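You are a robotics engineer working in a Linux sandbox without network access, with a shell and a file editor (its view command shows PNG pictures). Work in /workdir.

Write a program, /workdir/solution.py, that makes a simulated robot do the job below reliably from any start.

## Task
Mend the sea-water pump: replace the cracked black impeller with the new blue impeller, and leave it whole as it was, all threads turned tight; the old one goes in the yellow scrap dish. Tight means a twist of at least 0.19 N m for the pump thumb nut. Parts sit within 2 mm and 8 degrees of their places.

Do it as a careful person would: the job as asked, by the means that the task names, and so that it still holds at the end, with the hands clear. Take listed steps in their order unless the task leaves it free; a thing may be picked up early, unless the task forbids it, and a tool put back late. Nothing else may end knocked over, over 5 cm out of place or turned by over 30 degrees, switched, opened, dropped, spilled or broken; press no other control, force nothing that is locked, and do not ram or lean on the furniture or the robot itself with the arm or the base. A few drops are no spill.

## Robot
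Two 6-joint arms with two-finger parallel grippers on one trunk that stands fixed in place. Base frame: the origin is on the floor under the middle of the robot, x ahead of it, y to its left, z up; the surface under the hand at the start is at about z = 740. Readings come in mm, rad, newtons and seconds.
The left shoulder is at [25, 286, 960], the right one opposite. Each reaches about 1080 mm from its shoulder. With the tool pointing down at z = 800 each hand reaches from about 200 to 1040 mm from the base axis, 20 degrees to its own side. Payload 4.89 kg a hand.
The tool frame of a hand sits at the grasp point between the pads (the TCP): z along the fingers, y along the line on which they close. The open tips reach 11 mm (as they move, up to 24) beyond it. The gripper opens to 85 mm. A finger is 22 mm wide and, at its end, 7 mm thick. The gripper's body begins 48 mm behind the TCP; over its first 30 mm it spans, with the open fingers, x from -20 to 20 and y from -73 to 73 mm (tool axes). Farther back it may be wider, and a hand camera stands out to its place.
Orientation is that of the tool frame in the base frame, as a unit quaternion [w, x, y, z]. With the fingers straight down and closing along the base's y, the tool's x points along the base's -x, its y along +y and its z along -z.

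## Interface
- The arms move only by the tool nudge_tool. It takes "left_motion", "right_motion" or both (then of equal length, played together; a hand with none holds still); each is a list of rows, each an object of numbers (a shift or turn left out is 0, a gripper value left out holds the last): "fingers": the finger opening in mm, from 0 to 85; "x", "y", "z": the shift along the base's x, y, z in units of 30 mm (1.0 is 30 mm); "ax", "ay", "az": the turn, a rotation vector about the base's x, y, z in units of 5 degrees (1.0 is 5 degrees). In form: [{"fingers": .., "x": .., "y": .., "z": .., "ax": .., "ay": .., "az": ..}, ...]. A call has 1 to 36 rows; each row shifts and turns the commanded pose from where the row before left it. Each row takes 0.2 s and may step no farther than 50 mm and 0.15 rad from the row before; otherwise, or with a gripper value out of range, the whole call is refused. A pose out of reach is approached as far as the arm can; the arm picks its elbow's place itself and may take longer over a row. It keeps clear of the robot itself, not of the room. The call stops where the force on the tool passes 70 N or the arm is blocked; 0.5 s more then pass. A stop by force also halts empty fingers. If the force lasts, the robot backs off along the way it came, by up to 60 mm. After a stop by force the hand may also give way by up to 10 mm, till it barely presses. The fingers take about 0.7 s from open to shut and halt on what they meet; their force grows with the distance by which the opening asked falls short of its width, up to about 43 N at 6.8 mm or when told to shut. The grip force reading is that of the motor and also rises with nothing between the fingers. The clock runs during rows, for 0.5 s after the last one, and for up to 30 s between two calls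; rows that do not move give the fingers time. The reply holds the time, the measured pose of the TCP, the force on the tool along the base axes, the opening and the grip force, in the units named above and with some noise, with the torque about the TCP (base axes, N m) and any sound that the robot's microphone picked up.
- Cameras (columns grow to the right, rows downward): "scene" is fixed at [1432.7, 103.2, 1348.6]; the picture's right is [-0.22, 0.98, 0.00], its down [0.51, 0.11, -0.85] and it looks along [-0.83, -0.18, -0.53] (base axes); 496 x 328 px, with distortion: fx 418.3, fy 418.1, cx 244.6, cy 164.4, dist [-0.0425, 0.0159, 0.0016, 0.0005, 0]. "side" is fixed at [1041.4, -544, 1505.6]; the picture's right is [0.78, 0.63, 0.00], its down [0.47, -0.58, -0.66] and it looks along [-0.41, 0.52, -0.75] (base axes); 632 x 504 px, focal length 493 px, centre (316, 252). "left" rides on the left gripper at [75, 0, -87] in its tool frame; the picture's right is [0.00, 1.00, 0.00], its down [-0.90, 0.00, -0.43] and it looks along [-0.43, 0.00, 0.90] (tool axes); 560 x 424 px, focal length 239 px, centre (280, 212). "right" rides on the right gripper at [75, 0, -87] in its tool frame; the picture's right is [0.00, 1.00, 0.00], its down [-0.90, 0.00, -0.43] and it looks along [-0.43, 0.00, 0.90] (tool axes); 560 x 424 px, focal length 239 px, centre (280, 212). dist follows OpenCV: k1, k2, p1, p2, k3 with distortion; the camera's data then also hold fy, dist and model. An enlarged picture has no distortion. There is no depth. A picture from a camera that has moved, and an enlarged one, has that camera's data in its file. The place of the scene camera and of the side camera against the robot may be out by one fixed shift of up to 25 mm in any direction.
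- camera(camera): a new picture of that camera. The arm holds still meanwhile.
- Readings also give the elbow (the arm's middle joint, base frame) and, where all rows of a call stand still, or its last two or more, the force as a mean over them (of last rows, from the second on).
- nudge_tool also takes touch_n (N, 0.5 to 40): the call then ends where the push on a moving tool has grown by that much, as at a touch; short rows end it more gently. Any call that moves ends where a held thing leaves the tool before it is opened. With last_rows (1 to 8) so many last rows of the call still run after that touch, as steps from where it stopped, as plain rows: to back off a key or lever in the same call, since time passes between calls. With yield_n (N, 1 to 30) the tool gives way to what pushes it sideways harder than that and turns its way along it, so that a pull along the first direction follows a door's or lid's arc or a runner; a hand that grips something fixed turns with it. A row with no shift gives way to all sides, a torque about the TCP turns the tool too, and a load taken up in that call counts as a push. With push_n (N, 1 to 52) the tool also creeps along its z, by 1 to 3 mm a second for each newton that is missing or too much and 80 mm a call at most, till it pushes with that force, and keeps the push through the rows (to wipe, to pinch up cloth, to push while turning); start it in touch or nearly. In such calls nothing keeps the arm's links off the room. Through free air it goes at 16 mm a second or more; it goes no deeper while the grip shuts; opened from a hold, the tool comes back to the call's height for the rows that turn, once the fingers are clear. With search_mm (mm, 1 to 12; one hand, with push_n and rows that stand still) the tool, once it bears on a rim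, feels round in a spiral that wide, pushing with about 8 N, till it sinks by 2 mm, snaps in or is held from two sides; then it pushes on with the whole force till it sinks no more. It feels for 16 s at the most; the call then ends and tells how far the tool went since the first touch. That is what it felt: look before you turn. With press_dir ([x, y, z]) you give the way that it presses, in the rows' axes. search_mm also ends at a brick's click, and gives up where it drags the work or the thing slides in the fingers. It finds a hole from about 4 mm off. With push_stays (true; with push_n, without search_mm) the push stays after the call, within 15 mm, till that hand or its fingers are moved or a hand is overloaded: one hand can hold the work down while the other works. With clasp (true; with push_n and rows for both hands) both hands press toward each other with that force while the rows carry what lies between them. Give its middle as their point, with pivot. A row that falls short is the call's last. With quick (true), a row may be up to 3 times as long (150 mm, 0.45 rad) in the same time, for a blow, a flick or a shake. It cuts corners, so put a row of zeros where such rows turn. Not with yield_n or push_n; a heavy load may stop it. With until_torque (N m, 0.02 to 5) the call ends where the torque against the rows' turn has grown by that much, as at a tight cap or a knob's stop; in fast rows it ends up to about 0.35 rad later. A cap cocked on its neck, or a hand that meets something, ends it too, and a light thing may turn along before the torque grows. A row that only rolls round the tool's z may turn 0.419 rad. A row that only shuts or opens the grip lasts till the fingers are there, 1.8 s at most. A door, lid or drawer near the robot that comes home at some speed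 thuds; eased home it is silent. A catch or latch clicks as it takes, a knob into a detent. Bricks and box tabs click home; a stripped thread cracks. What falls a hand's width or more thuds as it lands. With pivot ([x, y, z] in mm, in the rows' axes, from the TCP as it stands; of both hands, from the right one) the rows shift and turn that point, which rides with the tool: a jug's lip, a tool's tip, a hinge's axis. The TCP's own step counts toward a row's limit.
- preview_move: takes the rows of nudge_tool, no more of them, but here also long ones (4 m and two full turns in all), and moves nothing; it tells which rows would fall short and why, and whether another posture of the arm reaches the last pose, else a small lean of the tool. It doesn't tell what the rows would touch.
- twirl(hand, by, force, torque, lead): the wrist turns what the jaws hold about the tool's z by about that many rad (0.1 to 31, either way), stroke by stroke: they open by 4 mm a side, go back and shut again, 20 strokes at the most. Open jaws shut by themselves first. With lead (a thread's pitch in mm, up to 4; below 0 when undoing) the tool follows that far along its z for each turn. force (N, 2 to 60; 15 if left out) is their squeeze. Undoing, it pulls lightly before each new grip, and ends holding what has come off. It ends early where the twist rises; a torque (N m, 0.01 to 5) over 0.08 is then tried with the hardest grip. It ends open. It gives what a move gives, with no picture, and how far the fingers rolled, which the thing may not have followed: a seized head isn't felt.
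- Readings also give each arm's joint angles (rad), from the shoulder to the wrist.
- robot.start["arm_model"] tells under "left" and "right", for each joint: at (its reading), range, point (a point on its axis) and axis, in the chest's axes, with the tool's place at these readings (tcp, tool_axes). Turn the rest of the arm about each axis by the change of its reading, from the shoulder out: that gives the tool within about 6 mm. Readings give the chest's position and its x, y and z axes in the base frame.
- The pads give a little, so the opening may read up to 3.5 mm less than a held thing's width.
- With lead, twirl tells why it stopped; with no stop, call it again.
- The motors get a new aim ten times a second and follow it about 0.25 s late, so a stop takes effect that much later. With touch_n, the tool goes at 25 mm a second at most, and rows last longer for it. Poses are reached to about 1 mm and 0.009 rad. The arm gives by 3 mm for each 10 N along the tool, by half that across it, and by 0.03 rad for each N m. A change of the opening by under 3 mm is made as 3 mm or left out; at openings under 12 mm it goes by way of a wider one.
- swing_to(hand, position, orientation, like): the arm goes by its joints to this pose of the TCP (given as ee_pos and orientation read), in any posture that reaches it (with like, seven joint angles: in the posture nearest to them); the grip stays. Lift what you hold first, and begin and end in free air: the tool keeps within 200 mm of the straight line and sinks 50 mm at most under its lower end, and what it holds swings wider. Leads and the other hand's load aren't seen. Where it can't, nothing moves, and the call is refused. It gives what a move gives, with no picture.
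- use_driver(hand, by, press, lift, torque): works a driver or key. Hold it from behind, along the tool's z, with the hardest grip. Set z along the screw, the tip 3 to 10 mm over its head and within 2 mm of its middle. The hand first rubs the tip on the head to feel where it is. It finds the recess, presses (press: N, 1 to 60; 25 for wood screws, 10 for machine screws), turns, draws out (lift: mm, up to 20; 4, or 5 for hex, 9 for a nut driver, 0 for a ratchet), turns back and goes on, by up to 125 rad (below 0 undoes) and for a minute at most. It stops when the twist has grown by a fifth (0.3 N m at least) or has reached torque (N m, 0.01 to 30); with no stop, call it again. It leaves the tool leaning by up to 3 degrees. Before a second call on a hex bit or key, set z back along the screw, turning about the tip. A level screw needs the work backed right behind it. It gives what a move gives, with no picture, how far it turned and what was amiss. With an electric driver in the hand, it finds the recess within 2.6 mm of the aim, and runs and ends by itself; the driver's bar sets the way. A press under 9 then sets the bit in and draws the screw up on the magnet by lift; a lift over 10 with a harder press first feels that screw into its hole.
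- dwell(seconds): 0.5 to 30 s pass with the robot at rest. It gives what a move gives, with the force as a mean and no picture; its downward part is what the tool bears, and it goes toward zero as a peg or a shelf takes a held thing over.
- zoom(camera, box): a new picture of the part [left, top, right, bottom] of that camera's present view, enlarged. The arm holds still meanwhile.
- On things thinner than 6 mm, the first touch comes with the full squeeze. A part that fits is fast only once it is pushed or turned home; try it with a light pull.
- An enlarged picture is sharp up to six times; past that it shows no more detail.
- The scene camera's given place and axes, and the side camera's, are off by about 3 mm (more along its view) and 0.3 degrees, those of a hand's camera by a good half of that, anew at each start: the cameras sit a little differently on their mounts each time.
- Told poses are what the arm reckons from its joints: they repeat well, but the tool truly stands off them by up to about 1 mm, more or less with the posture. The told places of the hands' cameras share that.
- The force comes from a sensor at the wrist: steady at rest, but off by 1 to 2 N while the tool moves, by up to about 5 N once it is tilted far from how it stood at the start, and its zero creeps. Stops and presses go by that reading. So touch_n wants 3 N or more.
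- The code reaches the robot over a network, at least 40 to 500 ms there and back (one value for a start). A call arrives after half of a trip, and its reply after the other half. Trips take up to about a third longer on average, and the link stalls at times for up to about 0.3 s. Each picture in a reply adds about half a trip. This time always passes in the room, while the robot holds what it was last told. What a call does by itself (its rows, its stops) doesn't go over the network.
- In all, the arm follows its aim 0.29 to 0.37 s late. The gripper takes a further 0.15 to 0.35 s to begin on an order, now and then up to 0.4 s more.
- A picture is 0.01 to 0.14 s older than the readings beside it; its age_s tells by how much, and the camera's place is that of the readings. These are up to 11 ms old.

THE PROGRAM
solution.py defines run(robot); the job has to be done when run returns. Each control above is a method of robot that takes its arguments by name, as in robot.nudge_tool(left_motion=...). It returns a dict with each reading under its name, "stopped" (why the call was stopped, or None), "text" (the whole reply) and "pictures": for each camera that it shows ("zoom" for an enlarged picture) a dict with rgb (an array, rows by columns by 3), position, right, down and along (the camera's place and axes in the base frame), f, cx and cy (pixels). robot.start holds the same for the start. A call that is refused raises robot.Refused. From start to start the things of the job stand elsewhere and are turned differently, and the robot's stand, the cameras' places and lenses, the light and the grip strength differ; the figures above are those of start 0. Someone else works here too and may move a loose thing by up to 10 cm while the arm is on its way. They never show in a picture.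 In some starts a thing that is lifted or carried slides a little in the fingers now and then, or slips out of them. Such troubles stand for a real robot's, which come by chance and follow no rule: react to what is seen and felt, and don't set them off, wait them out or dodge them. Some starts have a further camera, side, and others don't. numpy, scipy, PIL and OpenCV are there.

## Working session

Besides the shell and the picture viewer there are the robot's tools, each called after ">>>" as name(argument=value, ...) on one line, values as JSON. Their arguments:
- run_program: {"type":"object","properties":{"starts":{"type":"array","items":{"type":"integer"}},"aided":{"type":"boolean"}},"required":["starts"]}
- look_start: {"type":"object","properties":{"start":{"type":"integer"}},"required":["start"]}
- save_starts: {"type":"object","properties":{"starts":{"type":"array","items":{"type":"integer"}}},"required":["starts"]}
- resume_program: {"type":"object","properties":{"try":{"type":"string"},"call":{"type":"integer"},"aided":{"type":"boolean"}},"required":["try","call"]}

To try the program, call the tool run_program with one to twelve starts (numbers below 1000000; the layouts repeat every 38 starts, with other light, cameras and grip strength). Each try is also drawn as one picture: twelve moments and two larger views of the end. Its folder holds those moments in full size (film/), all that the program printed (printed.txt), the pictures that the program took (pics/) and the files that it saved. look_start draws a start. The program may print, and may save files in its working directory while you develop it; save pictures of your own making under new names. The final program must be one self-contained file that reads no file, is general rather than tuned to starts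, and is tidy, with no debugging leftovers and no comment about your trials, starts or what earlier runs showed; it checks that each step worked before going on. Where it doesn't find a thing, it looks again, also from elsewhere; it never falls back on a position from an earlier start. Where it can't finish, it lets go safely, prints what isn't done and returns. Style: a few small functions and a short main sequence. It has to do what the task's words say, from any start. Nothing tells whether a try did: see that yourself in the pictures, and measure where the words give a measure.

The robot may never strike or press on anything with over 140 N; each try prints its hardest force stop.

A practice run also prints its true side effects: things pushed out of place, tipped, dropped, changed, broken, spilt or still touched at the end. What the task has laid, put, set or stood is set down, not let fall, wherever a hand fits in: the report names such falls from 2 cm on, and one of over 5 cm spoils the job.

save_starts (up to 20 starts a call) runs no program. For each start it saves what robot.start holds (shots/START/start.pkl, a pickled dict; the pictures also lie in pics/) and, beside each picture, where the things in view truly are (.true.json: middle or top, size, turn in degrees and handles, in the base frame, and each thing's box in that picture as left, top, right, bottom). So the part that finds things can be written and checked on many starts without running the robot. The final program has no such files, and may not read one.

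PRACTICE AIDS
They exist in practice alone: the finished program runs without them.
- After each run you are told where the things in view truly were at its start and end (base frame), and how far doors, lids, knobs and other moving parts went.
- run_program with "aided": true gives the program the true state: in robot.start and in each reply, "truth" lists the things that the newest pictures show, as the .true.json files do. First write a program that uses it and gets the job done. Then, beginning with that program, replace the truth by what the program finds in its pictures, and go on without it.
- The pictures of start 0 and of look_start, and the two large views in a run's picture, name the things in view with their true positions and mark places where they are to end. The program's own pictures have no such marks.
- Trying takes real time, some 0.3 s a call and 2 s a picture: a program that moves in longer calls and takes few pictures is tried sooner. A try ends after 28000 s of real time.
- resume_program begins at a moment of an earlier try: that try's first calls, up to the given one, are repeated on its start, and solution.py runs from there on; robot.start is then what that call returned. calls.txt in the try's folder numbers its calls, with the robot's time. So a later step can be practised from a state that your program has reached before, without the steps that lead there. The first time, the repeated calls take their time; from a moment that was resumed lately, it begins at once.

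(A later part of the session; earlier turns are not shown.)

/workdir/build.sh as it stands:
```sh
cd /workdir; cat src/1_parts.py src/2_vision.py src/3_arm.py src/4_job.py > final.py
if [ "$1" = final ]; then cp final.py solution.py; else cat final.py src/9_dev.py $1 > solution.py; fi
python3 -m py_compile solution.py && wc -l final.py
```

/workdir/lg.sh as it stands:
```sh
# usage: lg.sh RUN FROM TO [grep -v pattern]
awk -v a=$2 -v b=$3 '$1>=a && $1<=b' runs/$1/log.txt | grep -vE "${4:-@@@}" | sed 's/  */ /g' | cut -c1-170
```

```bash
cd /workdir; grep -h FORCED runs/060_*/log.txt | awk '{print $4,$5}' | sed 's/<.*//' | sort | uniq -c; for s in 413 416 417 422 423; do r=060_start$s; n=$(grep FORCED runs/$r/log.txt | tail -1 | awk '{print $1}'); echo "=== $s last forced at $n"; sh lg.sh $r $((n)) $((n+60)) '> |find_pump|lift_off_seat| \. |match pump|find <[0-9. -]* 749.0 y-?0' | cut -c1-120 | head -24; grep Trouble runs/$r/log.txt | tail -10 | cut -d: -f2 | uniq -c; done
```

```text
     10 chamber 
     13 cover 
     51 thumb nut
=== 413 last forced at 209
 209 492.6 TRUE pump chamber (715, -33, 771, 118, 170)
 209 492.6 FORCED chamber <815.2 55.0 889.6 y0.0 t0.4>
 209 492.6 Trouble: forced chamber.
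 213 495.6 match chamber r 6 (None 0.00) 0.5s
 216 498.8 match chamber r 6 (None 0.00) 0.5s
 246 572.1 Trouble: the chamber is not to be found.
 249 576.1 match chamber r 6 (None 0.00) 0.6s
      1  forced chamber.
      9  the chamber is not to be found.
=== 416 last forced at 382
 382 768.0 TRUE pump thumb nut (875, -31, 756, 65, 180)
 382 768.0 TRUE pump thumb nut (764, 182, 756, 116, 0)
 382 768.0 FORCED thumb nut <828.1 73.4 889.9 y-14.4 t0.3>
 382 768.0 Trouble: forced thumb nut.
 391 775.5 loose thumb nut (761.00) [828.01 73.38] (None 0.00) 2.8s
 393 779.7 loose thumb nut (826.00 837.00) [828.68 73.53] (None 0.00) 4.0s
 401 800.0 < grasp None 
 401 800.0 Trouble: the thumb nut is not in the fingers.
 410 817.0 < grasp None 
 410 817.0 Trouble: the thumb nut is not in the fingers.
 418 826.5 loose thumb nut (826.00 837.00) [828.68 73.53] (None 0.00) 4.7s
      2  forced thumb nut.
      2  the thumb nut is not in the fingers.
      6  the thumb nut is not to be found.
=== 417 last forced at 259
 259 541.9 TRUE pump cover (758, -9, 759, -123, 178)
 259 541.9 FORCED cover <865.4 -96.1 890.7 y0.5 t0.2>
 259 541.9 Trouble: forced cover.
 260 543.2 TRUE pump cover (758, -10, 758, -123, 180)
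 263 545.2 match cover r 6 (None 0.00) 0.6s
 266 548.3 match cover r 6 (None 0.00) 0.6s
 268 551.1 loose cover (761.00) [865.12 -95.97] (None 0.00) 2.4s
 280 580.8 loose cover (749.00) [953.84 -95.28] (None 0.00) 2.1s
 290 600.8 loose cover (761.00) [852.76 -82.47] (None 0.00) 2.1s
 298 619.2 loose cover (749.00 761.00) [ 930.06 -121.73] (None 0.00) 2.5s
 302 627.9 Trouble: the cover is not to be found.
 305 631.1 match cover r 6 (None 0.00) 0.6s
 308 634.7 match cover r 6 (None 0.00) 0.6s
 310 637.4 loose cover (761.00) [865.12 -95.97] (None 0.00) 2.4s
 312 641.3 loose cover (821.00 837.00) [845.05 -95.35] (None 0.00) 2.8s
      2  forced cover.
      8  the cover is not to be found.
=== 422 last forced at 421
 421 821.2 TRUE pump thumb nut (875, -96, 755, -107, 129)
 421 821.2 FORCED thumb nut <760.3 75.0 890.4 y-18.3 t0.2>
 421 821.2 Trouble: forced thumb nut.
 422 822.7 TRUE pump thumb nut (896, -100, 747, -131, 180)
 425 824.6 match thumb nut r 6 (None 0.00) 0.2s
 428 826.1 match thumb nut r 6 (None 0.00) 0.2s
 460 903.3 loose thumb nut (761.00) [799.72 42.41] (None 0.00) 3.4s
 474 939.9 Trouble: the thumb nut is not to be found.
 477 943.6 match thumb nut r 6 (None 0.00) 0.1s
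 480 945.2 match thumb nut r 6 (None 0.00) 0.1s
      1  forced thumb nut.
      9  the thumb nut is not to be found.
=== 423 last forced at 374
 374 716.4 TRUE pump thumb nut (739, 137, 756, 153, 0)
 374 716.4 FORCED thumb nut <729.9 139.1 890.5 y-14.9 t0.2>
 374 716.4 Trouble: forced thumb nut.
 382 729.5 < grasp None 
 383 731.2 TRUE pump thumb nut (739, 138, 871, 153, 1)
 383 731.2 TRUE pump thumb nut (801, 136, 756, 122, 0)
 383 731.2 < pick_up None held <-0.1 0.0 -27.6 y0.5 t0.1>
 384 733.1 TRUE pump thumb nut (851, 7, 871, 153, 1)
 384 733.1 TRUE pump thumb nut (865, 27, 833, -118, 0)
 386 735.0 TRUE pump thumb nut (831, -32, 870, 138, 1)
 387 736.0 TRUE pump thumb nut (831, -32, 857, 138, 1)
 388 736.0 < check_hold None held <0.2 0.2 -27.9 y0.6 t0.6>
 389 737.1 TRUE pump thumb nut (832, -32, 852, 138, 1)
 390 738.0 TRUE pump thumb nut (832, -32, 848, 138, 1)
 390 738.0 TRUE pump thumb nut (801, 136, 756, 122, 0)
 391 739.8 TRUE pump thumb nut (831, -32, 839, 138, 0)
 391 739.8 TRUE pump thumb nut (865, 27, 833, -118, 0)
 391 739.8 < lower 0.69 
 392 742.9 TRUE pump thumb nut (831, -32, 839, -27, 0)
 394 751.7 TRUE pump thumb nut (831, -32, 838, 13, 0)
 397 763.6 TRUE pump thumb nut (831, -32, 837, 54, 0)
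 400 775.2 TRUE pump thumb nut (832, -32, 836, 94, 0)
 400 775.2 TRUE pump thumb nut (801, 136, 756, 122, 0)
 403 785.4 TRUE pump thumb nut (832, -32, 835, 134, 0)
      1  a part slipped out of the fingers.
      9  the thumb nut is not to be found.
```

```bash
cd /workdir && sh lg.sh 060_start416 382 412 '> |find_pump|lift_off_seat|match pump' | cut -c1-150; echo; n=$(grep "slipped" runs/060_start423/log.txt | tail -1 | awk '{print $1}'); sh lg.sh 060_start423 $((n-3)) $((n+50)) '> |find_pump|lift_off_seat|match pump' | cut -c1-130; ls runs/060_start423/pics | wc -l
```

```text
 382 768.0 . l 2 [30.8] [828.1, 73.4, 889.9] y-14.4 F[-0.4, -0.5, 0.9] T0.01 w30.4 g0.1 e[-0.4,-0.0,-0.1] s12 
 382 768.0 TRUE pump thumb nut (875, -31, 756, 65, 180)
 382 768.0 TRUE pump thumb nut (764, 182, 756, 116, 0)
 382 768.0 FORCED thumb nut <828.1 73.4 889.9 y-14.4 t0.3>
 382 768.0 Trouble: forced thumb nut.
 383 769.3 . l 1 [35] [828.1, 73.4, 889.9] y-14.4 F[-0.3, -0.4, 0.3] T0.01 w35.6 g0.0 e[-0.4,-0.0,-0.1] s0 
 384 771.2 . l 2 [85] [814.5, 53.9, 889.6] y0.2 F[-0.2, 0.5, 0.5] T0.0 w85.1 g0.1 e[-0.1,0.2,-0.4] s12 
 387 773.4 . l 1 [85] [814.5, 53.9, 889.5] y0.2 F[-0.3, 0.3, 0.7] T0.0 w85.1 g0.1 e[-0.5,-0.0,-0.5] s0 
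 390 775.5 . l 1 [85] [847.5, 73.2, 889.1] y0.2 F[-0.3, 0.4, 0.7] T0.0 w85.1 g0.1 e[-0.5,-0.2,-0.9] s38 
 391 775.5 loose thumb nut (761.00) [828.01 73.38] (None 0.00) 2.8s
 392 779.7 . l 1 [85] [849.0, 73.0, 889.6] y0.2 F[-0.5, 0.1, 0.1] T-0.03 w85.1 g0.0 e[0.3,-0.5,-0.4] s1 
 393 779.7 loose thumb nut (826.00 837.00) [828.68 73.53] (None 0.00) 4.0s
 394 786.1 . l 6 [85] [664.8, 83.6, 1029.1] y0.2 F[0.5, 0.1, 0.1] T0.0 w85.1 g0.0 e[-0.2,-0.3,-0.9] s39 
 396 788.9 . l 6 [85] [848.3, -5.6, 889.5] y0.2 F[-0.1, 0.2, 0.3] T0.01 w85.1 g0.1 e[-0.3,-0.2,-0.5] s41 
 398 792.3 . l 5 [35] [857.7, -14.7, 889.2] y90.3 F[0.1, 0.4, 0.2] T-0.01 w35.2 g0.0 e[-17.4,16.3,-0.8] s37 ['left hand out of reach, approached as fa
 399 795.2 . l 18 {'touch_n': 6} [864.1, -21.5, 846.9] y90.3 F[-0.4, 0.0, 0.8] T0.0 w35.2 g0.0 e[-11.0,9.5,41.4] s5 ['left hand out of reach, approach
 400 798.5 . l 14 {'touch_n': 6} [869.9, -28.5, 792.9] y89.8 F[-0.1, -0.2, 1.0] T0.04 w35.2 g0.0 e[-5.2,2.5,17.4] s5 ['left hand out of reach, approac
 401 800.0 . l 1 [12] [869.9, -28.5, 792.8] y89.8 F[-0.4, 0.0, 0.9] T0.03 w12.0 g0.0 e[0.0,0.0,-0.1] s0 
 401 800.0 < grasp None 
 401 800.0 Trouble: the thumb nut is not in the fingers.
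 402 801.5 . l 1 [20.0] [869.9, -28.5, 792.8] y89.8 F[-0.4, -0.1, 0.7] T0.03 w20.0 g0.0 e[0.0,0.0,-0.1] s0 
 403 802.8 . l 5 [868.4, -27.0, 821.7] y89.8 F[-0.4, 0.0, 0.3] T0.0 w20.0 g0.0 e[-1.5,1.5,-68.3] s19 ['left hand out of reach, approached as far as th
 404 803.9 . l 2 [866.7, -26.9, 833.5] y89.8 F[-0.4, 0.2, 0.0] T0.0 w20.0 g0.0 e[-1.7,0.1,-56.5] s34 ['left hand out of reach, approached as far as th
 405 806.1 . l 6 [85] [848.7, -5.2, 890.8] y-0.2 F[0.0, -0.2, 0.4] T-0.01 w85.1 g0.1 e[0.3,0.5,0.8] s32 
 407 809.2 . l 5 [35] [863.2, -19.8, 889.3] y89.8 F[-0.2, 0.5, 0.4] T-0.02 w34.7 g0.2 e[-11.8,11.4,-0.7] s37 ['left hand out of reach, approached as f
 408 812.4 . l 18 {'touch_n': 6} [868.0, -24.5, 843.2] y89.8 F[0.1, 0.4, 0.7] T0.02 w34.7 g0.0 e[-7.0,6.7,37.7] s5 ['left hand out of reach, approache
 409 815.5 . l 14 {'touch_n': 6} [870.7, -27.0, 796.7] y89.8 F[-0.3, 0.4, 0.7] T0.0 w34.7 g0.1 e[-4.3,4.2,21.2] s5 ['left hand out of reach, approache
 410 817.0 . l 1 [12] [870.7, -27.1, 796.8] y89.8 F[-0.2, 0.3, 0.7] T0.0 w12.0 g0.0 e[0.0,-0.1,0.1] s0 
 410 817.0 < grasp None 
 410 817.0 Trouble: the thumb nut is not in the fingers.
 411 818.5 . l 1 [20.0] [870.7, -27.0, 796.8] y89.8 F[-0.1, 0.0, 0.6] T0.0 w20.0 g0.0 e[0.0,0.0,0.1] s0 
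 412 819.7 . l 5 [869.1, -26.6, 824.3] y89.8 F[-0.3, -0.1, -0.4] T0.01 w20.0 g0.0 e[-1.6,0.4,-65.7] s19 ['left hand out of reach, approached as far as

 423 831.3 . l 7 {'touch_n': 6} [801.3, 135.6, 776.8] y-0.2 F[0.4, 0.3, 0.1] T0.0 w35.6 g0.1 e[-0.1,-0.6,0.3] s4 
 424 832.5 . l 1 [12] [801.3, 135.6, 776.9] y-0.2 F[0.1, 0.2, 0.3] T0.01 w24.8 g39.6 e[-0.1,-0.6,0.4] s0 
 424 832.5 < grasp None 
 425 834.2 . l 5 [801.1, 135.7, 889.7] y-0.2 F[0.5, 0.3, -1.2] T-0.01 w24.8 g40.2 e[-0.3,-0.5,-0.3] s23 
 425 834.2 TRUE pump thumb nut (800, 136, 869, 122, 0)
 425 834.2 < pick_up None held <0.1 0.0 -27.9 y0.5 t0.1>
 426 836.2 . l 5 [852.2, 6.4, 889.9] y-0.2 F[0.2, 0.1, -0.4] T-0.01 w12.2 g0.1 STOP the held thing left the tool; the comman 
 426 836.2 TRUE pump thumb nut (884, -9, 768, -16, 180)
 426 836.2 Trouble: a part slipped out of the fingers.
 427 837.5 . l 1 [35] [852.3, 6.5, 889.9] y-0.2 F[0.1, 0.3, -0.5] T-0.01 w35.6 g0.0 e[0.1,0.1,0.0] s0 
 428 839.2 . l 1 [85] [851.9, 7.3, 889.7] y-0.2 F[0.4, -0.1, -0.1] T-0.01 w85.0 g0.0 e[0.1,0.4,-0.3] s1 
 430 839.2 match thumb nut r 6 (None 0.00) 0.2s
 431 840.8 . l 1 [85] [851.9, 7.2, 889.7] y-0.2 F[0.4, -0.1, -0.2] T-0.02 w85.0 g0.1 e[0.2,0.1,-0.3] s0 
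 433 840.8 match thumb nut r 6 (None 0.00) 0.1s
 434 842.3 . l 1 [85] [858.3, 13.0, 890.3] y-0.2 F[-0.1, -0.1, -0.3] T-0.02 w85.0 g0.1 e[-0.2,-0.5,0.3] s9 
 435 842.3 loose thumb nut (761.00) [852.31 6.46] (None 0.00) 3.0s
 436 846.2 . l 1 [85] [817.8, 26.9, 889.4] y-0.2 F[0.3, 0.3, -0.8] T-0.02 w85.0 g0.1 e[0.0,0.5,-0.6] s43 
 438 854.5 . l 5 [85] [701.8, 37.2, 1029.1] y-0.2 F[1.1, 0.0, -0.7] T-0.01 w85.0 g0.0 e[0.1,0.2,-0.9] s36 
 440 857.3 . l 5 [85] [843.5, -14.4, 891.5] y-0.2 F[0.2, 0.2, -0.6] T-0.01 w85.0 g0.1 e[0.1,0.4,1.5] s41 
 442 864.2 . l 2 [85] [878.3, 55.8, 891.4] y-0.2 F[0.2, 0.2, 0.0] T-0.01 w85.0 g0.1 e[-0.4,-0.0,1.4] s39 
 444 871.5 . l 1 [85] [838.8, 65.2, 890.6] y-0.2 F[0.2, 0.4, -0.5] T-0.01 w85.0 g0.1 e[0.8,0.6,0.6] s42 
 446 879.6 . l 7 [85] [565.9, 11.3, 889.6] y-0.2 F[0.5, 0.1, 0.1] T-0.01 w85.0 g0.1 e[-0.1,-0.5,-0.4] s40 
 448 885.0 . l 4 [85] [541.3, 6.4, 1030.0] y-0.2 F[0.2, 0.2, -0.7] T-0.02 w85.0 g0.1 e[-0.4,-0.6,0.0] s36 
 450 887.5 . l 8 [85] [854.9, 5.6, 890.0] y-0.2 F[0.0, 0.1, 0.3] T-0.01 w85.0 g0.0 e[-0.3,-1.5,0.0] s43 
 452 896.4 . l 4 [85] [701.5, 76.9, 920.1] y-0.2 F[0.4, -0.1, 0.1] T-0.02 w85.0 g0.0 e[-0.2,-0.1,0.1] s43 
 454 899.0 . l 4 [85] [832.1, -10.4, 890.2] y-0.2 F[0.1, 0.1, -0.2] T-0.03 w85.0 g0.1 e[-0.3,0.3,0.2] s40 
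 456 906.2 . l 2 [85] [861.1, 63.6, 889.8] y-0.2 F[0.3, 0.3, -0.2] T-0.01 w85.0 g0.0 e[-0.8,-1.1,-0.2] s40 
 458 912.0 . l 4 [85] [701.1, 6.8, 919.7] y-0.1 F[0.1, 0.3, -0.5] T-0.02 w85.0 g0.0 e[-0.6,-0.2,-0.3] s43 
 460 913.9 . l 4 [85] [870.0, 36.4, 889.4] y-0.2 F[0.3, 0.1, -0.6] T-0.01 w85.0 g0.2 e[-0.2,-1.0,-0.6] s43 
 462 920.5 . l 3 [85] [791.0, 96.0, 920.3] y-0.2 F[0.8, 0.4, -0.3] T-0.02 w85.0 g0.0 e[-0.7,-1.0,0.3] s34 
 464 923.1 . l 4 [85] [826.9, -42.4, 890.6] y-0.2 F[0.0, -0.2, 0.1] T-0.01 w85.0 g0.0 e[-0.2,0.6,0.6] s37 
 466 929.8 . l 2 [85] [869.0, 36.3, 890.0] y-0.2 F[0.1, -0.1, -0.2] T-0.02 w85.0 g0.0 e[-0.4,0.7,0.0] s45 
 468 938.3 . l 1 [85] [884.7, 70.1, 889.7] y-0.2 F[0.5, 0.1, -0.2] T0.01 w85.0 g0.0 e[-0.4,-0.6,-0.3] s38 
 470 944.1 . l 7 [85] [571.1, 76.7, 919.8] y-0.2 F[0.4, 0.0, -0.2] T-0.01 w85.0 g0.0 e[-0.6,-0.3,-0.2] s45 
 472 946.5 . l 7 [85] [848.8, -4.5, 890.0] y-0.2 F[0.2, -0.4, -0.1] T-0.02 w85.0 g0.0 e[-0.6,-0.6,0.0] s42 
 474 954.3 . l 7 [85] [571.3, 6.6, 919.5] y-0.2 F[0.2, 0.1, -0.3] T-0.01 w85.0 g0.1 e[-0.4,-0.4,-0.5] s40 
 476 956.7 . l 7 [85] [877.2, 51.1, 889.5] y-0.2 F[0.1, 0.0, 0.5] T-0.01 w85.0 g0.0 e[0.4,-0.6,-0.5] s44 
702
```

View /workdir/runs/060_start422/film.png

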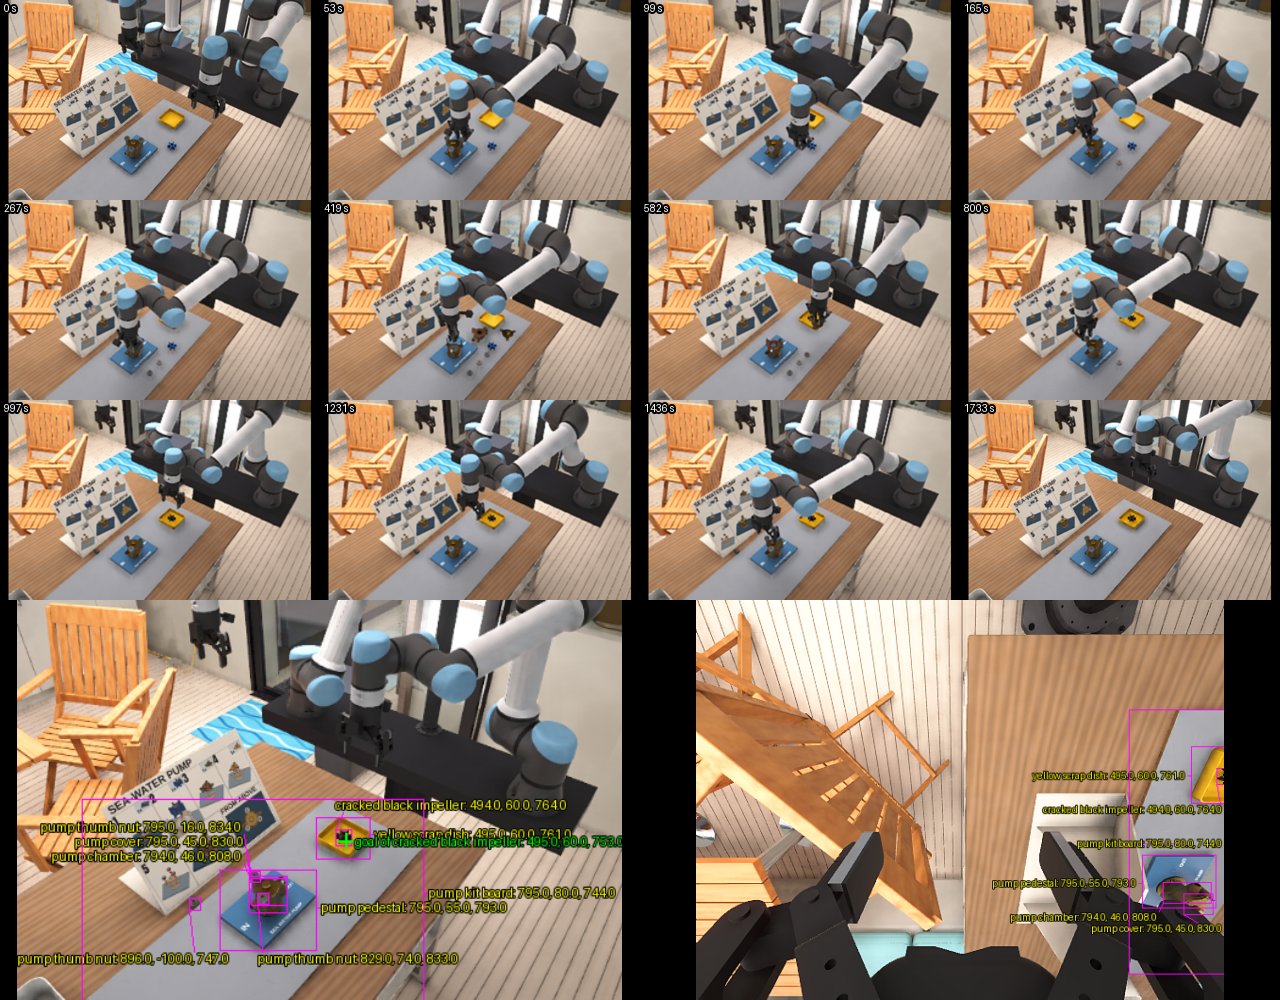

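```bash
cd /workdir && sh build.sh final && diff final_kept.py solution.py; awk 'length>120' solution.py | wc -l; grep -n "open(\|pickle\|truth\|imwrite\|_S\[" solution.py
```

```text
1031 final.py
728,729c728,730
<             holds = [head @ pitched(lean) @ pose(-lean / 6, 0, depth)
<                      for head in turned(pose(*place(at, NUT_HEAD)), 5) for lean in (0, -LEAN, LEAN)]
---
>             grips = [pitched(lean) @ pose(-lean / 6, 0, depth) for lean in (0, -LEAN, LEAN)]
>             grips += [pose(side, 0, depth) for side in (-7.5, 7.5) if tilt_of(at) > 20]     # with the pads' edges
>             holds = [head @ grip for head in turned(pose(*place(at, NUT_HEAD)), 5) for grip in grips]
947c948,949
<         item.spot = self.free_spot(item)
---
>         if item.spot is None:
>             item.spot = self.free_spot(item)
0
```

>>> run_program(starts=[500,501,502,503,504,505,506,507,508,509,510,511])

```text
start 500: the program ran to its end; ended at 986 s after 441 calls; force stops 0; side effects: none; picture: runs/061_start500/film.png
truly, at the start (base frame, mm): new blue impeller middle [657.0, 74.0, 760.0], turned 127.0 degrees; pump chamber middle [795.0, -4.0, 808.0], turned 180.0 degrees; pump cover middle [795.0, -4.0, 830.0], turned 180.0 degrees; pump thumb nut middle [795.0, -34.0, 833.0], turned 180.0 degrees; pump thumb nut middle [829.0, 24.0, 833.0], turned 180.0 degrees; pump thumb nut middle [761.0, 24.0, 833.0], turned 180.0 degrees; yellow scrap dish inside top [495.0, 10.0, 753.0], turned 180.0 degrees; pump leaflet middle [760.0, -277.0, 873.0], turned 175.0 degrees; yellow scrap dish middle [495.0, 10.0, 761.0], turned 180.0 degrees; pump kit board middle [795.0, 30.0, 744.0], turned 180.0 degrees
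truly, at the end (base frame, mm): new blue impeller middle [795.0, 5.0, 806.0], turned 120.0 degrees; pump chamber middle [795.0, -4.0, 808.0], turned -180.0 degrees; pump cover middle [795.0, -4.0, 830.0], turned 180.0 degrees; pump thumb nut middle [795.0, -34.0, 833.0], turned 87.0 degrees; pump thumb nut middle [828.0, 25.0, 833.0], turned -92.0 degrees; pump thumb nut middle [761.0, 25.0, 833.0], turned 64.0 degrees; cracked black impeller middle [495.0, 11.0, 764.0], turned 180.0 degrees; yellow scrap dish inside top [495.0, 10.0, 753.0], turned 180.0 degrees; yellow scrap dish middle [495.0, 10.0, 761.0], turned 180.0 degrees
Trouble: the thumb nut has moved.
The pump is mended.

start 501: the program ran to its end; ended at 879 s after 426 calls; force stops 0; side effects: none; picture: runs/061_start501/film.png
truly, at the start (base frame, mm): new blue impeller middle [627.0, -48.0, 760.0], turned -76.0 degrees; pump chamber middle [795.0, -154.0, 808.0], turned 180.0 degrees; pump cover middle [795.0, -154.0, 830.0], turned 180.0 degrees; pump thumb nut middle [795.0, -184.0, 833.0], turned 180.0 degrees; pump thumb nut middle [829.0, -126.0, 833.0], turned 180.0 degrees; pump thumb nut middle [761.0, -126.0, 833.0], turned 180.0 degrees; yellow scrap dish inside top [495.0, -140.0, 753.0], turned 180.0 degrees; pump leaflet middle [821.0, -417.0, 873.0], turned -176.0 degrees; pump pedestal middle [795.0, -145.0, 793.0], turned 180.0 degrees; yellow scrap dish middle [495.0, -140.0, 761.0], turned 180.0 degrees
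truly, at the end (base frame, mm): new blue impeller middle [795.0, -145.0, 806.0], turned -60.0 degrees; pump chamber middle [795.0, -154.0, 808.0], turned -180.0 degrees; pump cover middle [796.0, -154.0, 830.0], turned 180.0 degrees; pump thumb nut middle [796.0, -184.0, 833.0], turned 77.0 degrees; pump thumb nut middle [829.0, -126.0, 833.0], turned 64.0 degrees; pump thumb nut middle [762.0, -126.0, 833.0], turned 65.0 degrees; cracked black impeller middle [496.0, -140.0, 764.0], turned 180.0 degrees; yellow scrap dish inside top [495.0, -140.0, 753.0], turned 180.0 degrees; yellow scrap dish middle [495.0, -140.0, 761.0], turned 180.0 degrees
The pump is mended.

start 502: the program ran to its end; ended at 1219 s after 620 calls; force stops 0; side effects: none; picture: runs/061_start502/film.png
truly, at the start (base frame, mm): new blue impeller middle [678.0, 110.0, 760.0], turned 165.0 degrees; pump chamber middle [845.0, 46.0, 808.0], turned 180.0 degrees; pump cover middle [845.0, 46.0, 830.0], turned -180.0 degrees; pump thumb nut middle [845.0, 16.0, 833.0], turned -180.0 degrees; pump thumb nut middle [879.0, 74.0, 833.0], turned -180.0 degrees; pump thumb nut middle [811.0, 74.0, 833.0], turned -180.0 degrees; yellow scrap dish inside top [545.0, 60.0, 753.0], turned -180.0 degrees; pump leaflet middle [731.0, -229.0, 873.0], turned -174.0 degrees; yellow scrap dish middle [545.0, 60.0, 761.0], turned -180.0 degrees
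truly, at the end (base frame, mm): new blue impeller middle [844.0, 55.0, 806.0], turned -180.0 degrees; pump chamber middle [845.0, 46.0, 808.0], turned 180.0 degrees; pump cover middle [844.0, 45.0, 830.0], turned 180.0 degrees; pump thumb nut middle [844.0, 16.0, 833.0], turned -22.0 degrees; pump thumb nut middle [878.0, 75.0, 833.0], turned -90.0 degrees; pump thumb nut middle [810.0, 75.0, 833.0], turned -6.0 degrees; cracked black impeller middle [544.0, 60.0, 764.0], turned -180.0 degrees; yellow scrap dish inside top [544.0, 60.0, 753.0], turned 180.0 degrees; yellow scrap dish middle [544.0, 60.0, 761.0], turned 180.0 degrees
Trouble: a part slipped out of the fingers.
Trouble: the thumb nut has moved.
Trouble: the thumb nut is not upright in the fingers.
Trouble: the thumb nut is not upright in the fingers.
Trouble: the thumb nut is not upright in the fingers.
Trouble: the thumb nut is not upright in the fingers.
Trouble: a part slipped out of the fingers.
Trouble: the thumb nut is not upright in the fingers.
Trouble: the thumb nut is not upright in the fingers.
Trouble: a part slipped out of the fingers.
Trouble: the thumb nut is not upright in the fingers.
Trouble: the thumb nut is not upright in the fingers.
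The pump is mended.

start 503: the program ran to its end; ended at 838 s after 425 calls; force stops 0; side effects: none; picture: runs/061_start503/film.png
truly, at the start (base frame, mm): new blue impeller middle [660.0, 90.0, 760.0], turned -72.0 degrees; pump chamber middle [795.0, -4.0, 808.0], turned 180.0 degrees; pump cover middle [795.0, -4.0, 830.0], turned 180.0 degrees; pump thumb nut middle [795.0, -34.0, 833.0], turned 180.0 degrees; pump thumb nut middle [829.0, 24.0, 833.0], turned 180.0 degrees; pump thumb nut middle [761.0, 24.0, 833.0], turned 180.0 degrees; yellow scrap dish inside top [495.0, 10.0, 753.0], turned 180.0 degrees; pump leaflet middle [761.0, -273.0, 873.0], turned -174.0 degrees; yellow scrap dish middle [495.0, 10.0, 761.0], turned 180.0 degrees; pump pedestal middle [795.0, 5.0, 793.0], turned 180.0 degrees; pump kit board middle [795.0, 30.0, 744.0], turned 180.0 degrees
truly, at the end (base frame, mm): new blue impeller middle [795.0, 5.0, 806.0], turned -120.0 degrees; pump chamber middle [795.0, -4.0, 808.0], turned 180.0 degrees; pump cover middle [796.0, -4.0, 830.0], turned 180.0 degrees; pump thumb nut middle [795.0, -34.0, 833.0], turned 82.0 degrees; pump thumb nut middle [829.0, 24.0, 833.0], turned 77.0 degrees; pump thumb nut middle [761.0, 24.0, 833.0], turned 59.0 degrees; cracked black impeller middle [495.0, 9.0, 764.0], turned 180.0 degrees; yellow scrap dish inside top [495.0, 10.0, 753.0], turned 180.0 degrees; yellow scrap dish middle [495.0, 10.0, 761.0], turned 180.0 degrees
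The pump is mended.

start 504: the program ran to its end; ended at 945 s after 457 calls; force stops 0; side effects: none; picture: runs/061_start504/film.png
truly, at the start (base frame, mm): new blue impeller middle [587.0, 4.0, 760.0], turned 167.0 degrees; pump chamber middle [795.0, -104.0, 808.0], turned 180.0 degrees; pump cover middle [795.0, -104.0, 830.0], turned 180.0 degrees; pump thumb nut middle [795.0, -134.0, 833.0], turned 180.0 degrees; pump thumb nut middle [829.0, -76.0, 833.0], turned 180.0 degrees; pump thumb nut middle [761.0, -76.0, 833.0], turned 180.0 degrees; yellow scrap dish inside top [495.0, -90.0, 753.0], turned 180.0 degrees; pump leaflet middle [716.0, -377.0, 873.0], turned 179.0 degrees; yellow scrap dish middle [495.0, -90.0, 761.0], turned 180.0 degrees; pump pedestal middle [795.0, -95.0, 793.0], turned 180.0 degrees
truly, at the end (base frame, mm): new blue impeller middle [794.0, -96.0, 806.0], turned 180.0 degrees; pump chamber middle [795.0, -105.0, 808.0], turned 180.0 degrees; pump cover middle [794.0, -105.0, 830.0], turned 180.0 degrees; pump thumb nut middle [794.0, -135.0, 833.0], turned 5.0 degrees; pump thumb nut middle [828.0, -76.0, 833.0], turned 63.0 degrees; pump thumb nut middle [760.0, -76.0, 833.0], turned 66.0 degrees; cracked black impeller middle [494.0, -94.0, 764.0], turned 180.0 degrees; yellow scrap dish inside top [494.0, -90.0, 753.0], turned 180.0 degrees; yellow scrap dish middle [494.0, -90.0, 761.0], turned 180.0 degrees
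Trouble: the thumb nut has moved.
Trouble: the thumb nut is not upright in the fingers.
The pump is mended.

start 505: the program ran to its end; ended at 839 s after 448 calls; force stops 0; side effects: none; picture: runs/061_start505/film.png
truly, at the start (base frame, mm): new blue impeller middle [672.0, 220.0, 760.0], turned -136.0 degrees; pump chamber middle [795.0, 46.0, 808.0], turned 180.0 degrees; pump cover middle [795.0, 46.0, 830.0], turned 180.0 degrees; pump thumb nut middle [795.0, 16.0, 833.0], turned 180.0 degrees; pump thumb nut middle [829.0, 74.0, 833.0], turned 180.0 degrees; pump thumb nut middle [761.0, 74.0, 833.0], turned 180.0 degrees; yellow scrap dish inside top [495.0, 60.0, 753.0], turned 180.0 degrees; yellow scrap dish middle [495.0, 60.0, 761.0], turned 180.0 degrees; pump leaflet middle [809.0, -213.0, 873.0], turned -179.0 degrees
truly, at the end (base frame, mm): new blue impeller middle [795.0, 54.0, 806.0], turned -179.0 degrees; pump chamber middle [795.0, 45.0, 808.0], turned -180.0 degrees; pump cover middle [795.0, 45.0, 830.0], turned -180.0 degrees; pump thumb nut middle [795.0, 15.0, 833.0], turned 79.0 degrees; pump thumb nut middle [829.0, 74.0, 833.0], turned 62.0 degrees; pump thumb nut middle [761.0, 74.0, 833.0], turned 60.0 degrees; cracked black impeller middle [496.0, 59.0, 764.0], turned 180.0 degrees; yellow scrap dish inside top [495.0, 59.0, 753.0], turned 180.0 degrees; yellow scrap dish middle [495.0, 59.0, 761.0], turned 180.0 degrees
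Trouble: the new impeller has moved.
The pump is mended.

start 506: the program ran to its end; ended at 1105 s after 467 calls; force stops 0; side effects: none; picture: runs/061_start506/film.png
truly, at the start (base frame, mm): new blue impeller middle [741.0, 81.0, 760.0], turned -25.0 degrees; pump chamber middle [895.0, -104.0, 808.0], turned 180.0 degrees; pump cover middle [895.0, -104.0, 830.0], turned 180.0 degrees; pump thumb nut middle [895.0, -134.0, 833.0], turned 180.0 degrees; pump thumb nut middle [929.0, -76.0, 833.0], turned 180.0 degrees; pump thumb nut middle [861.0, -76.0, 833.0], turned 180.0 degrees; yellow scrap dish inside top [595.0, -90.0, 753.0], turned 180.0 degrees; yellow scrap dish middle [595.0, -90.0, 761.0], turned 180.0 degrees; pump leaflet middle [835.0, -374.0, 873.0], turned -176.0 degrees
truly, at the end (base frame, mm): new blue impeller middle [894.0, -94.0, 806.0], turned 1.0 degrees; pump chamber middle [894.0, -103.0, 808.0], turned -179.0 degrees; pump cover middle [895.0, -103.0, 830.0], turned -179.0 degrees; pump thumb nut middle [895.0, -133.0, 833.0], turned 71.0 degrees; pump thumb nut middle [928.0, -74.0, 833.0], turned 48.0 degrees; pump thumb nut middle [860.0, -74.0, 833.0], turned 84.0 degrees; cracked black impeller middle [594.0, -90.0, 764.0], turned -180.0 degrees; yellow scrap dish inside top [594.0, -91.0, 753.0], turned 180.0 degrees; yellow scrap dish middle [594.0, -91.0, 761.0], turned 180.0 degrees
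The pump is mended.

start 507: the program ran to its end; ended at 929 s after 484 calls; force stops 0; side effects: none; picture: runs/061_start507/film.png
truly, at the start (base frame, mm): new blue impeller middle [620.0, 59.0, 760.0], turned -73.0 degrees; pump chamber middle [845.0, -54.0, 808.0], turned 180.0 degrees; pump cover middle [845.0, -54.0, 830.0], turned 180.0 degrees; pump thumb nut middle [845.0, -84.0, 833.0], turned 180.0 degrees; pump thumb nut middle [879.0, -26.0, 833.0], turned 180.0 degrees; pump thumb nut middle [811.0, -26.0, 833.0], turned 180.0 degrees; yellow scrap dish inside top [545.0, -40.0, 753.0], turned 180.0 degrees; pump leaflet middle [822.0, -305.0, 873.0], turned 178.0 degrees; yellow scrap dish middle [545.0, -40.0, 761.0], turned 180.0 degrees; pump pedestal middle [845.0, -45.0, 793.0], turned 180.0 degrees
truly, at the end (base frame, mm): new blue impeller middle [845.0, -45.0, 806.0], turned -60.0 degrees; pump chamber middle [845.0, -54.0, 808.0], turned -180.0 degrees; pump cover middle [846.0, -54.0, 830.0], turned -180.0 degrees; pump thumb nut middle [845.0, -84.0, 833.0], turned 66.0 degrees; pump thumb nut middle [879.0, -26.0, 833.0], turned 137.0 degrees; pump thumb nut middle [811.0, -26.0, 833.0], turned 71.0 degrees; cracked black impeller middle [544.0, -40.0, 764.0], turned -180.0 degrees; yellow scrap dish inside top [544.0, -41.0, 753.0], turned 180.0 degrees; yellow scrap dish middle [544.0, -41.0, 761.0], turned 180.0 degrees
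Trouble: a part slipped out of the fingers.
Trouble: the thumb nut is not upright in the fingers.
Trouble: a part slipped out of the fingers.
The pump is mended.

start 508: the program ran to its end; ended at 947 s after 430 calls; force stops 0; side effects: none; picture: runs/061_start508/film.png
truly, at the start (base frame, mm): new blue impeller middle [644.0, -1.0, 760.0], turned 158.0 degrees; pump chamber middle [795.0, -104.0, 808.0], turned 180.0 degrees; pump cover middle [795.0, -104.0, 830.0], turned 180.0 degrees; pump thumb nut middle [795.0, -134.0, 833.0], turned 180.0 degrees; pump thumb nut middle [829.0, -76.0, 833.0], turned 180.0 degrees; pump thumb nut middle [761.0, -76.0, 833.0], turned 180.0 degrees; yellow scrap dish inside top [495.0, -90.0, 753.0], turned 180.0 degrees; pump leaflet middle [837.0, -371.0, 873.0], turned -175.0 degrees; yellow scrap dish middle [495.0, -90.0, 761.0], turned 180.0 degrees; pump pedestal middle [795.0, -95.0, 793.0], turned 180.0 degrees; pump kit board middle [795.0, -70.0, 744.0], turned 180.0 degrees
truly, at the end (base frame, mm): new blue impeller middle [795.0, -95.0, 806.0], turned -180.0 degrees; pump chamber middle [795.0, -104.0, 808.0], turned 180.0 degrees; pump cover middle [795.0, -105.0, 830.0], turned 180.0 degrees; pump thumb nut middle [795.0, -134.0, 833.0], turned 83.0 degrees; pump thumb nut middle [829.0, -76.0, 833.0], turned 75.0 degrees; pump thumb nut middle [762.0, -76.0, 833.0], turned 78.0 degrees; cracked black impeller middle [496.0, -89.0, 764.0], turned -180.0 degrees; yellow scrap dish inside top [495.0, -90.0, 753.0], turned 180.0 degrees; yellow scrap dish middle [495.0, -90.0, 761.0], turned 180.0 degrees
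The pump is mended.

start 509: the program ran to its end; ended at 840 s after 444 calls; force stops 0; side effects: none; picture: runs/061_start509/film.png
truly, at the start (base frame, mm): new blue impeller middle [654.0, 152.0, 760.0], turned 111.0 degrees; pump chamber middle [845.0, -4.0, 808.0], turned 180.0 degrees; pump cover middle [845.0, -4.0, 830.0], turned 180.0 degrees; pump thumb nut middle [845.0, -34.0, 833.0], turned 180.0 degrees; pump thumb nut middle [879.0, 24.0, 833.0], turned 180.0 degrees; pump thumb nut middle [811.0, 24.0, 833.0], turned 180.0 degrees; yellow scrap dish inside top [545.0, 10.0, 753.0], turned 180.0 degrees; pump leaflet middle [764.0, -277.0, 873.0], turned 174.0 degrees; yellow scrap dish middle [545.0, 10.0, 761.0], turned 180.0 degrees; pump pedestal middle [845.0, 5.0, 793.0], turned 180.0 degrees; pump kit board middle [845.0, 30.0, 744.0], turned 180.0 degrees
truly, at the end (base frame, mm): new blue impeller middle [843.0, 7.0, 806.0], turned 60.0 degrees; pump chamber middle [844.0, -3.0, 808.0], turned -179.0 degrees; pump cover middle [843.0, -2.0, 830.0], turned -179.0 degrees; pump thumb nut middle [843.0, -32.0, 833.0], turned 85.0 degrees; pump thumb nut middle [877.0, 27.0, 833.0], turned 67.0 degrees; pump thumb nut middle [809.0, 26.0, 833.0], turned 64.0 degrees; cracked black impeller middle [544.0, 10.0, 764.0], turned -119.0 degrees; yellow scrap dish inside top [545.0, 10.0, 753.0], turned 180.0 degrees; yellow scrap dish middle [545.0, 10.0, 761.0], turned 180.0 degrees
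The pump is mended.

start 510: the program ran to its end; ended at 921 s after 480 calls; force stops 0; side effects: none; picture: runs/061_start510/film.png
truly, at the start (base frame, mm): new blue impeller middle [690.0, 51.0, 760.0], turned -69.0 degrees; pump chamber middle [845.0, -54.0, 808.0], turned 180.0 degrees; pump cover middle [845.0, -54.0, 830.0], turned -180.0 degrees; pump thumb nut middle [845.0, -84.0, 833.0], turned -180.0 degrees; pump thumb nut middle [879.0, -26.0, 833.0], turned -180.0 degrees; pump thumb nut middle [811.0, -26.0, 833.0], turned -180.0 degrees; yellow scrap dish inside top [545.0, -40.0, 753.0], turned -180.0 degrees; pump leaflet middle [868.0, -315.0, 873.0], turned 178.0 degrees; yellow scrap dish middle [545.0, -40.0, 761.0], turned -180.0 degrees
truly, at the end (base frame, mm): new blue impeller middle [844.0, -46.0, 806.0], turned -61.0 degrees; pump chamber middle [844.0, -55.0, 808.0], turned 180.0 degrees; pump cover middle [844.0, -55.0, 830.0], turned 180.0 degrees; pump thumb nut middle [844.0, -85.0, 833.0], turned 79.0 degrees; pump thumb nut middle [878.0, -27.0, 833.0], turned -65.0 degrees; pump thumb nut middle [810.0, -26.0, 833.0], turned 87.0 degrees; cracked black impeller middle [546.0, -41.0, 764.0], turned 180.0 degrees; yellow scrap dish inside top [545.0, -41.0, 753.0], turned -180.0 degrees; yellow scrap dish middle [545.0, -41.0, 761.0], turned -180.0 degrees
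Trouble: a part slipped out of the fingers.
Trouble: a part slipped out of the fingers.
The pump is mended.

start 511: the program ran to its end; ended at 814 s after 427 calls; force stops 0; side effects: none; picture: runs/061_start511/film.png
truly, at the start (base frame, mm): new blue impeller middle [564.0, 48.0, 760.0], turned 23.0 degrees; pump chamber middle [795.0, -104.0, 808.0], turned 180.0 degrees; pump cover middle [795.0, -104.0, 830.0], turned 180.0 degrees; pump thumb nut middle [795.0, -134.0, 833.0], turned 180.0 degrees; pump thumb nut middle [829.0, -76.0, 833.0], turned 180.0 degrees; pump thumb nut middle [761.0, -76.0, 833.0], turned 180.0 degrees; yellow scrap dish inside top [495.0, -90.0, 753.0], turned 180.0 degrees; pump leaflet middle [813.0, -378.0, 873.0], turned 179.0 degrees; yellow scrap dish middle [495.0, -90.0, 761.0], turned 180.0 degrees; pump pedestal middle [795.0, -95.0, 793.0], turned 180.0 degrees; pump kit board middle [795.0, -70.0, 744.0], turned 180.0 degrees
truly, at the end (base frame, mm): new blue impeller middle [796.0, -95.0, 806.0], turned 60.0 degrees; pump chamber middle [796.0, -104.0, 808.0], turned -180.0 degrees; pump cover middle [796.0, -103.0, 830.0], turned 180.0 degrees; pump thumb nut middle [796.0, -134.0, 833.0], turned 85.0 degrees; pump thumb nut middle [830.0, -75.0, 833.0], turned 81.0 degrees; pump thumb nut middle [762.0, -75.0, 833.0], turned 63.0 degrees; cracked black impeller middle [496.0, -90.0, 764.0], turned 180.0 degrees; yellow scrap dish inside top [496.0, -90.0, 753.0], turned 180.0 degrees; yellow scrap dish middle [496.0, -90.0, 761.0], turned 180.0 degrees
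The pump is mended.
```

```bash
cd /workdir && cmp solution.py final.py && echo same && wc -l solution.py && grep -n "open(\|imwrite\|pickle\|truth\|np.save" solution.py; grep -n "print(" solution.py; ls
```

```text
same
1031 solution.py
1012:                print(f"Trouble: {trouble}.")
1031:    print("Not done: " + ", ".join(step[0] for step in steps) + "." if steps else "The pump is mended.")
__pycache__
a1.py
build.sh
d0.npy
dev.py
e.py
ed.py
final.py
final_kept.py
g1.py
g10.py
g11.py
g12.py
g13.py
g14.py
g15.py
g2.py
g3.py
g4.py
g5.py
g6.py
g7.py
g8.py
g9.py
h1.py
h10.py
h11.py
h12.py
h13.py
h14.py
h2.py
h3.py
h4.py
h5.py
h5_0.pkl
h5_1.pkl
h6.py
h7.py
h8.py
h9.py
k1.py
k2.py
k3.py
k4.py
k5.py
k6.py
k7.py
lg.sh
mont.py
pics
runs
scenes.pkl
shots
solution.py
src
src_v1
src_v2
src_v3
src_v4
src_v5
src_v6
src_v7
src_v8
start0
summ.py
v
vis0.py
vt.py
x.py
x1.py
x10.py
x11.py
x12.py
x13.py
x2.py
x3.py
x4.py
x5.py
x6.py
x7.py
x8.py
x9.py
```

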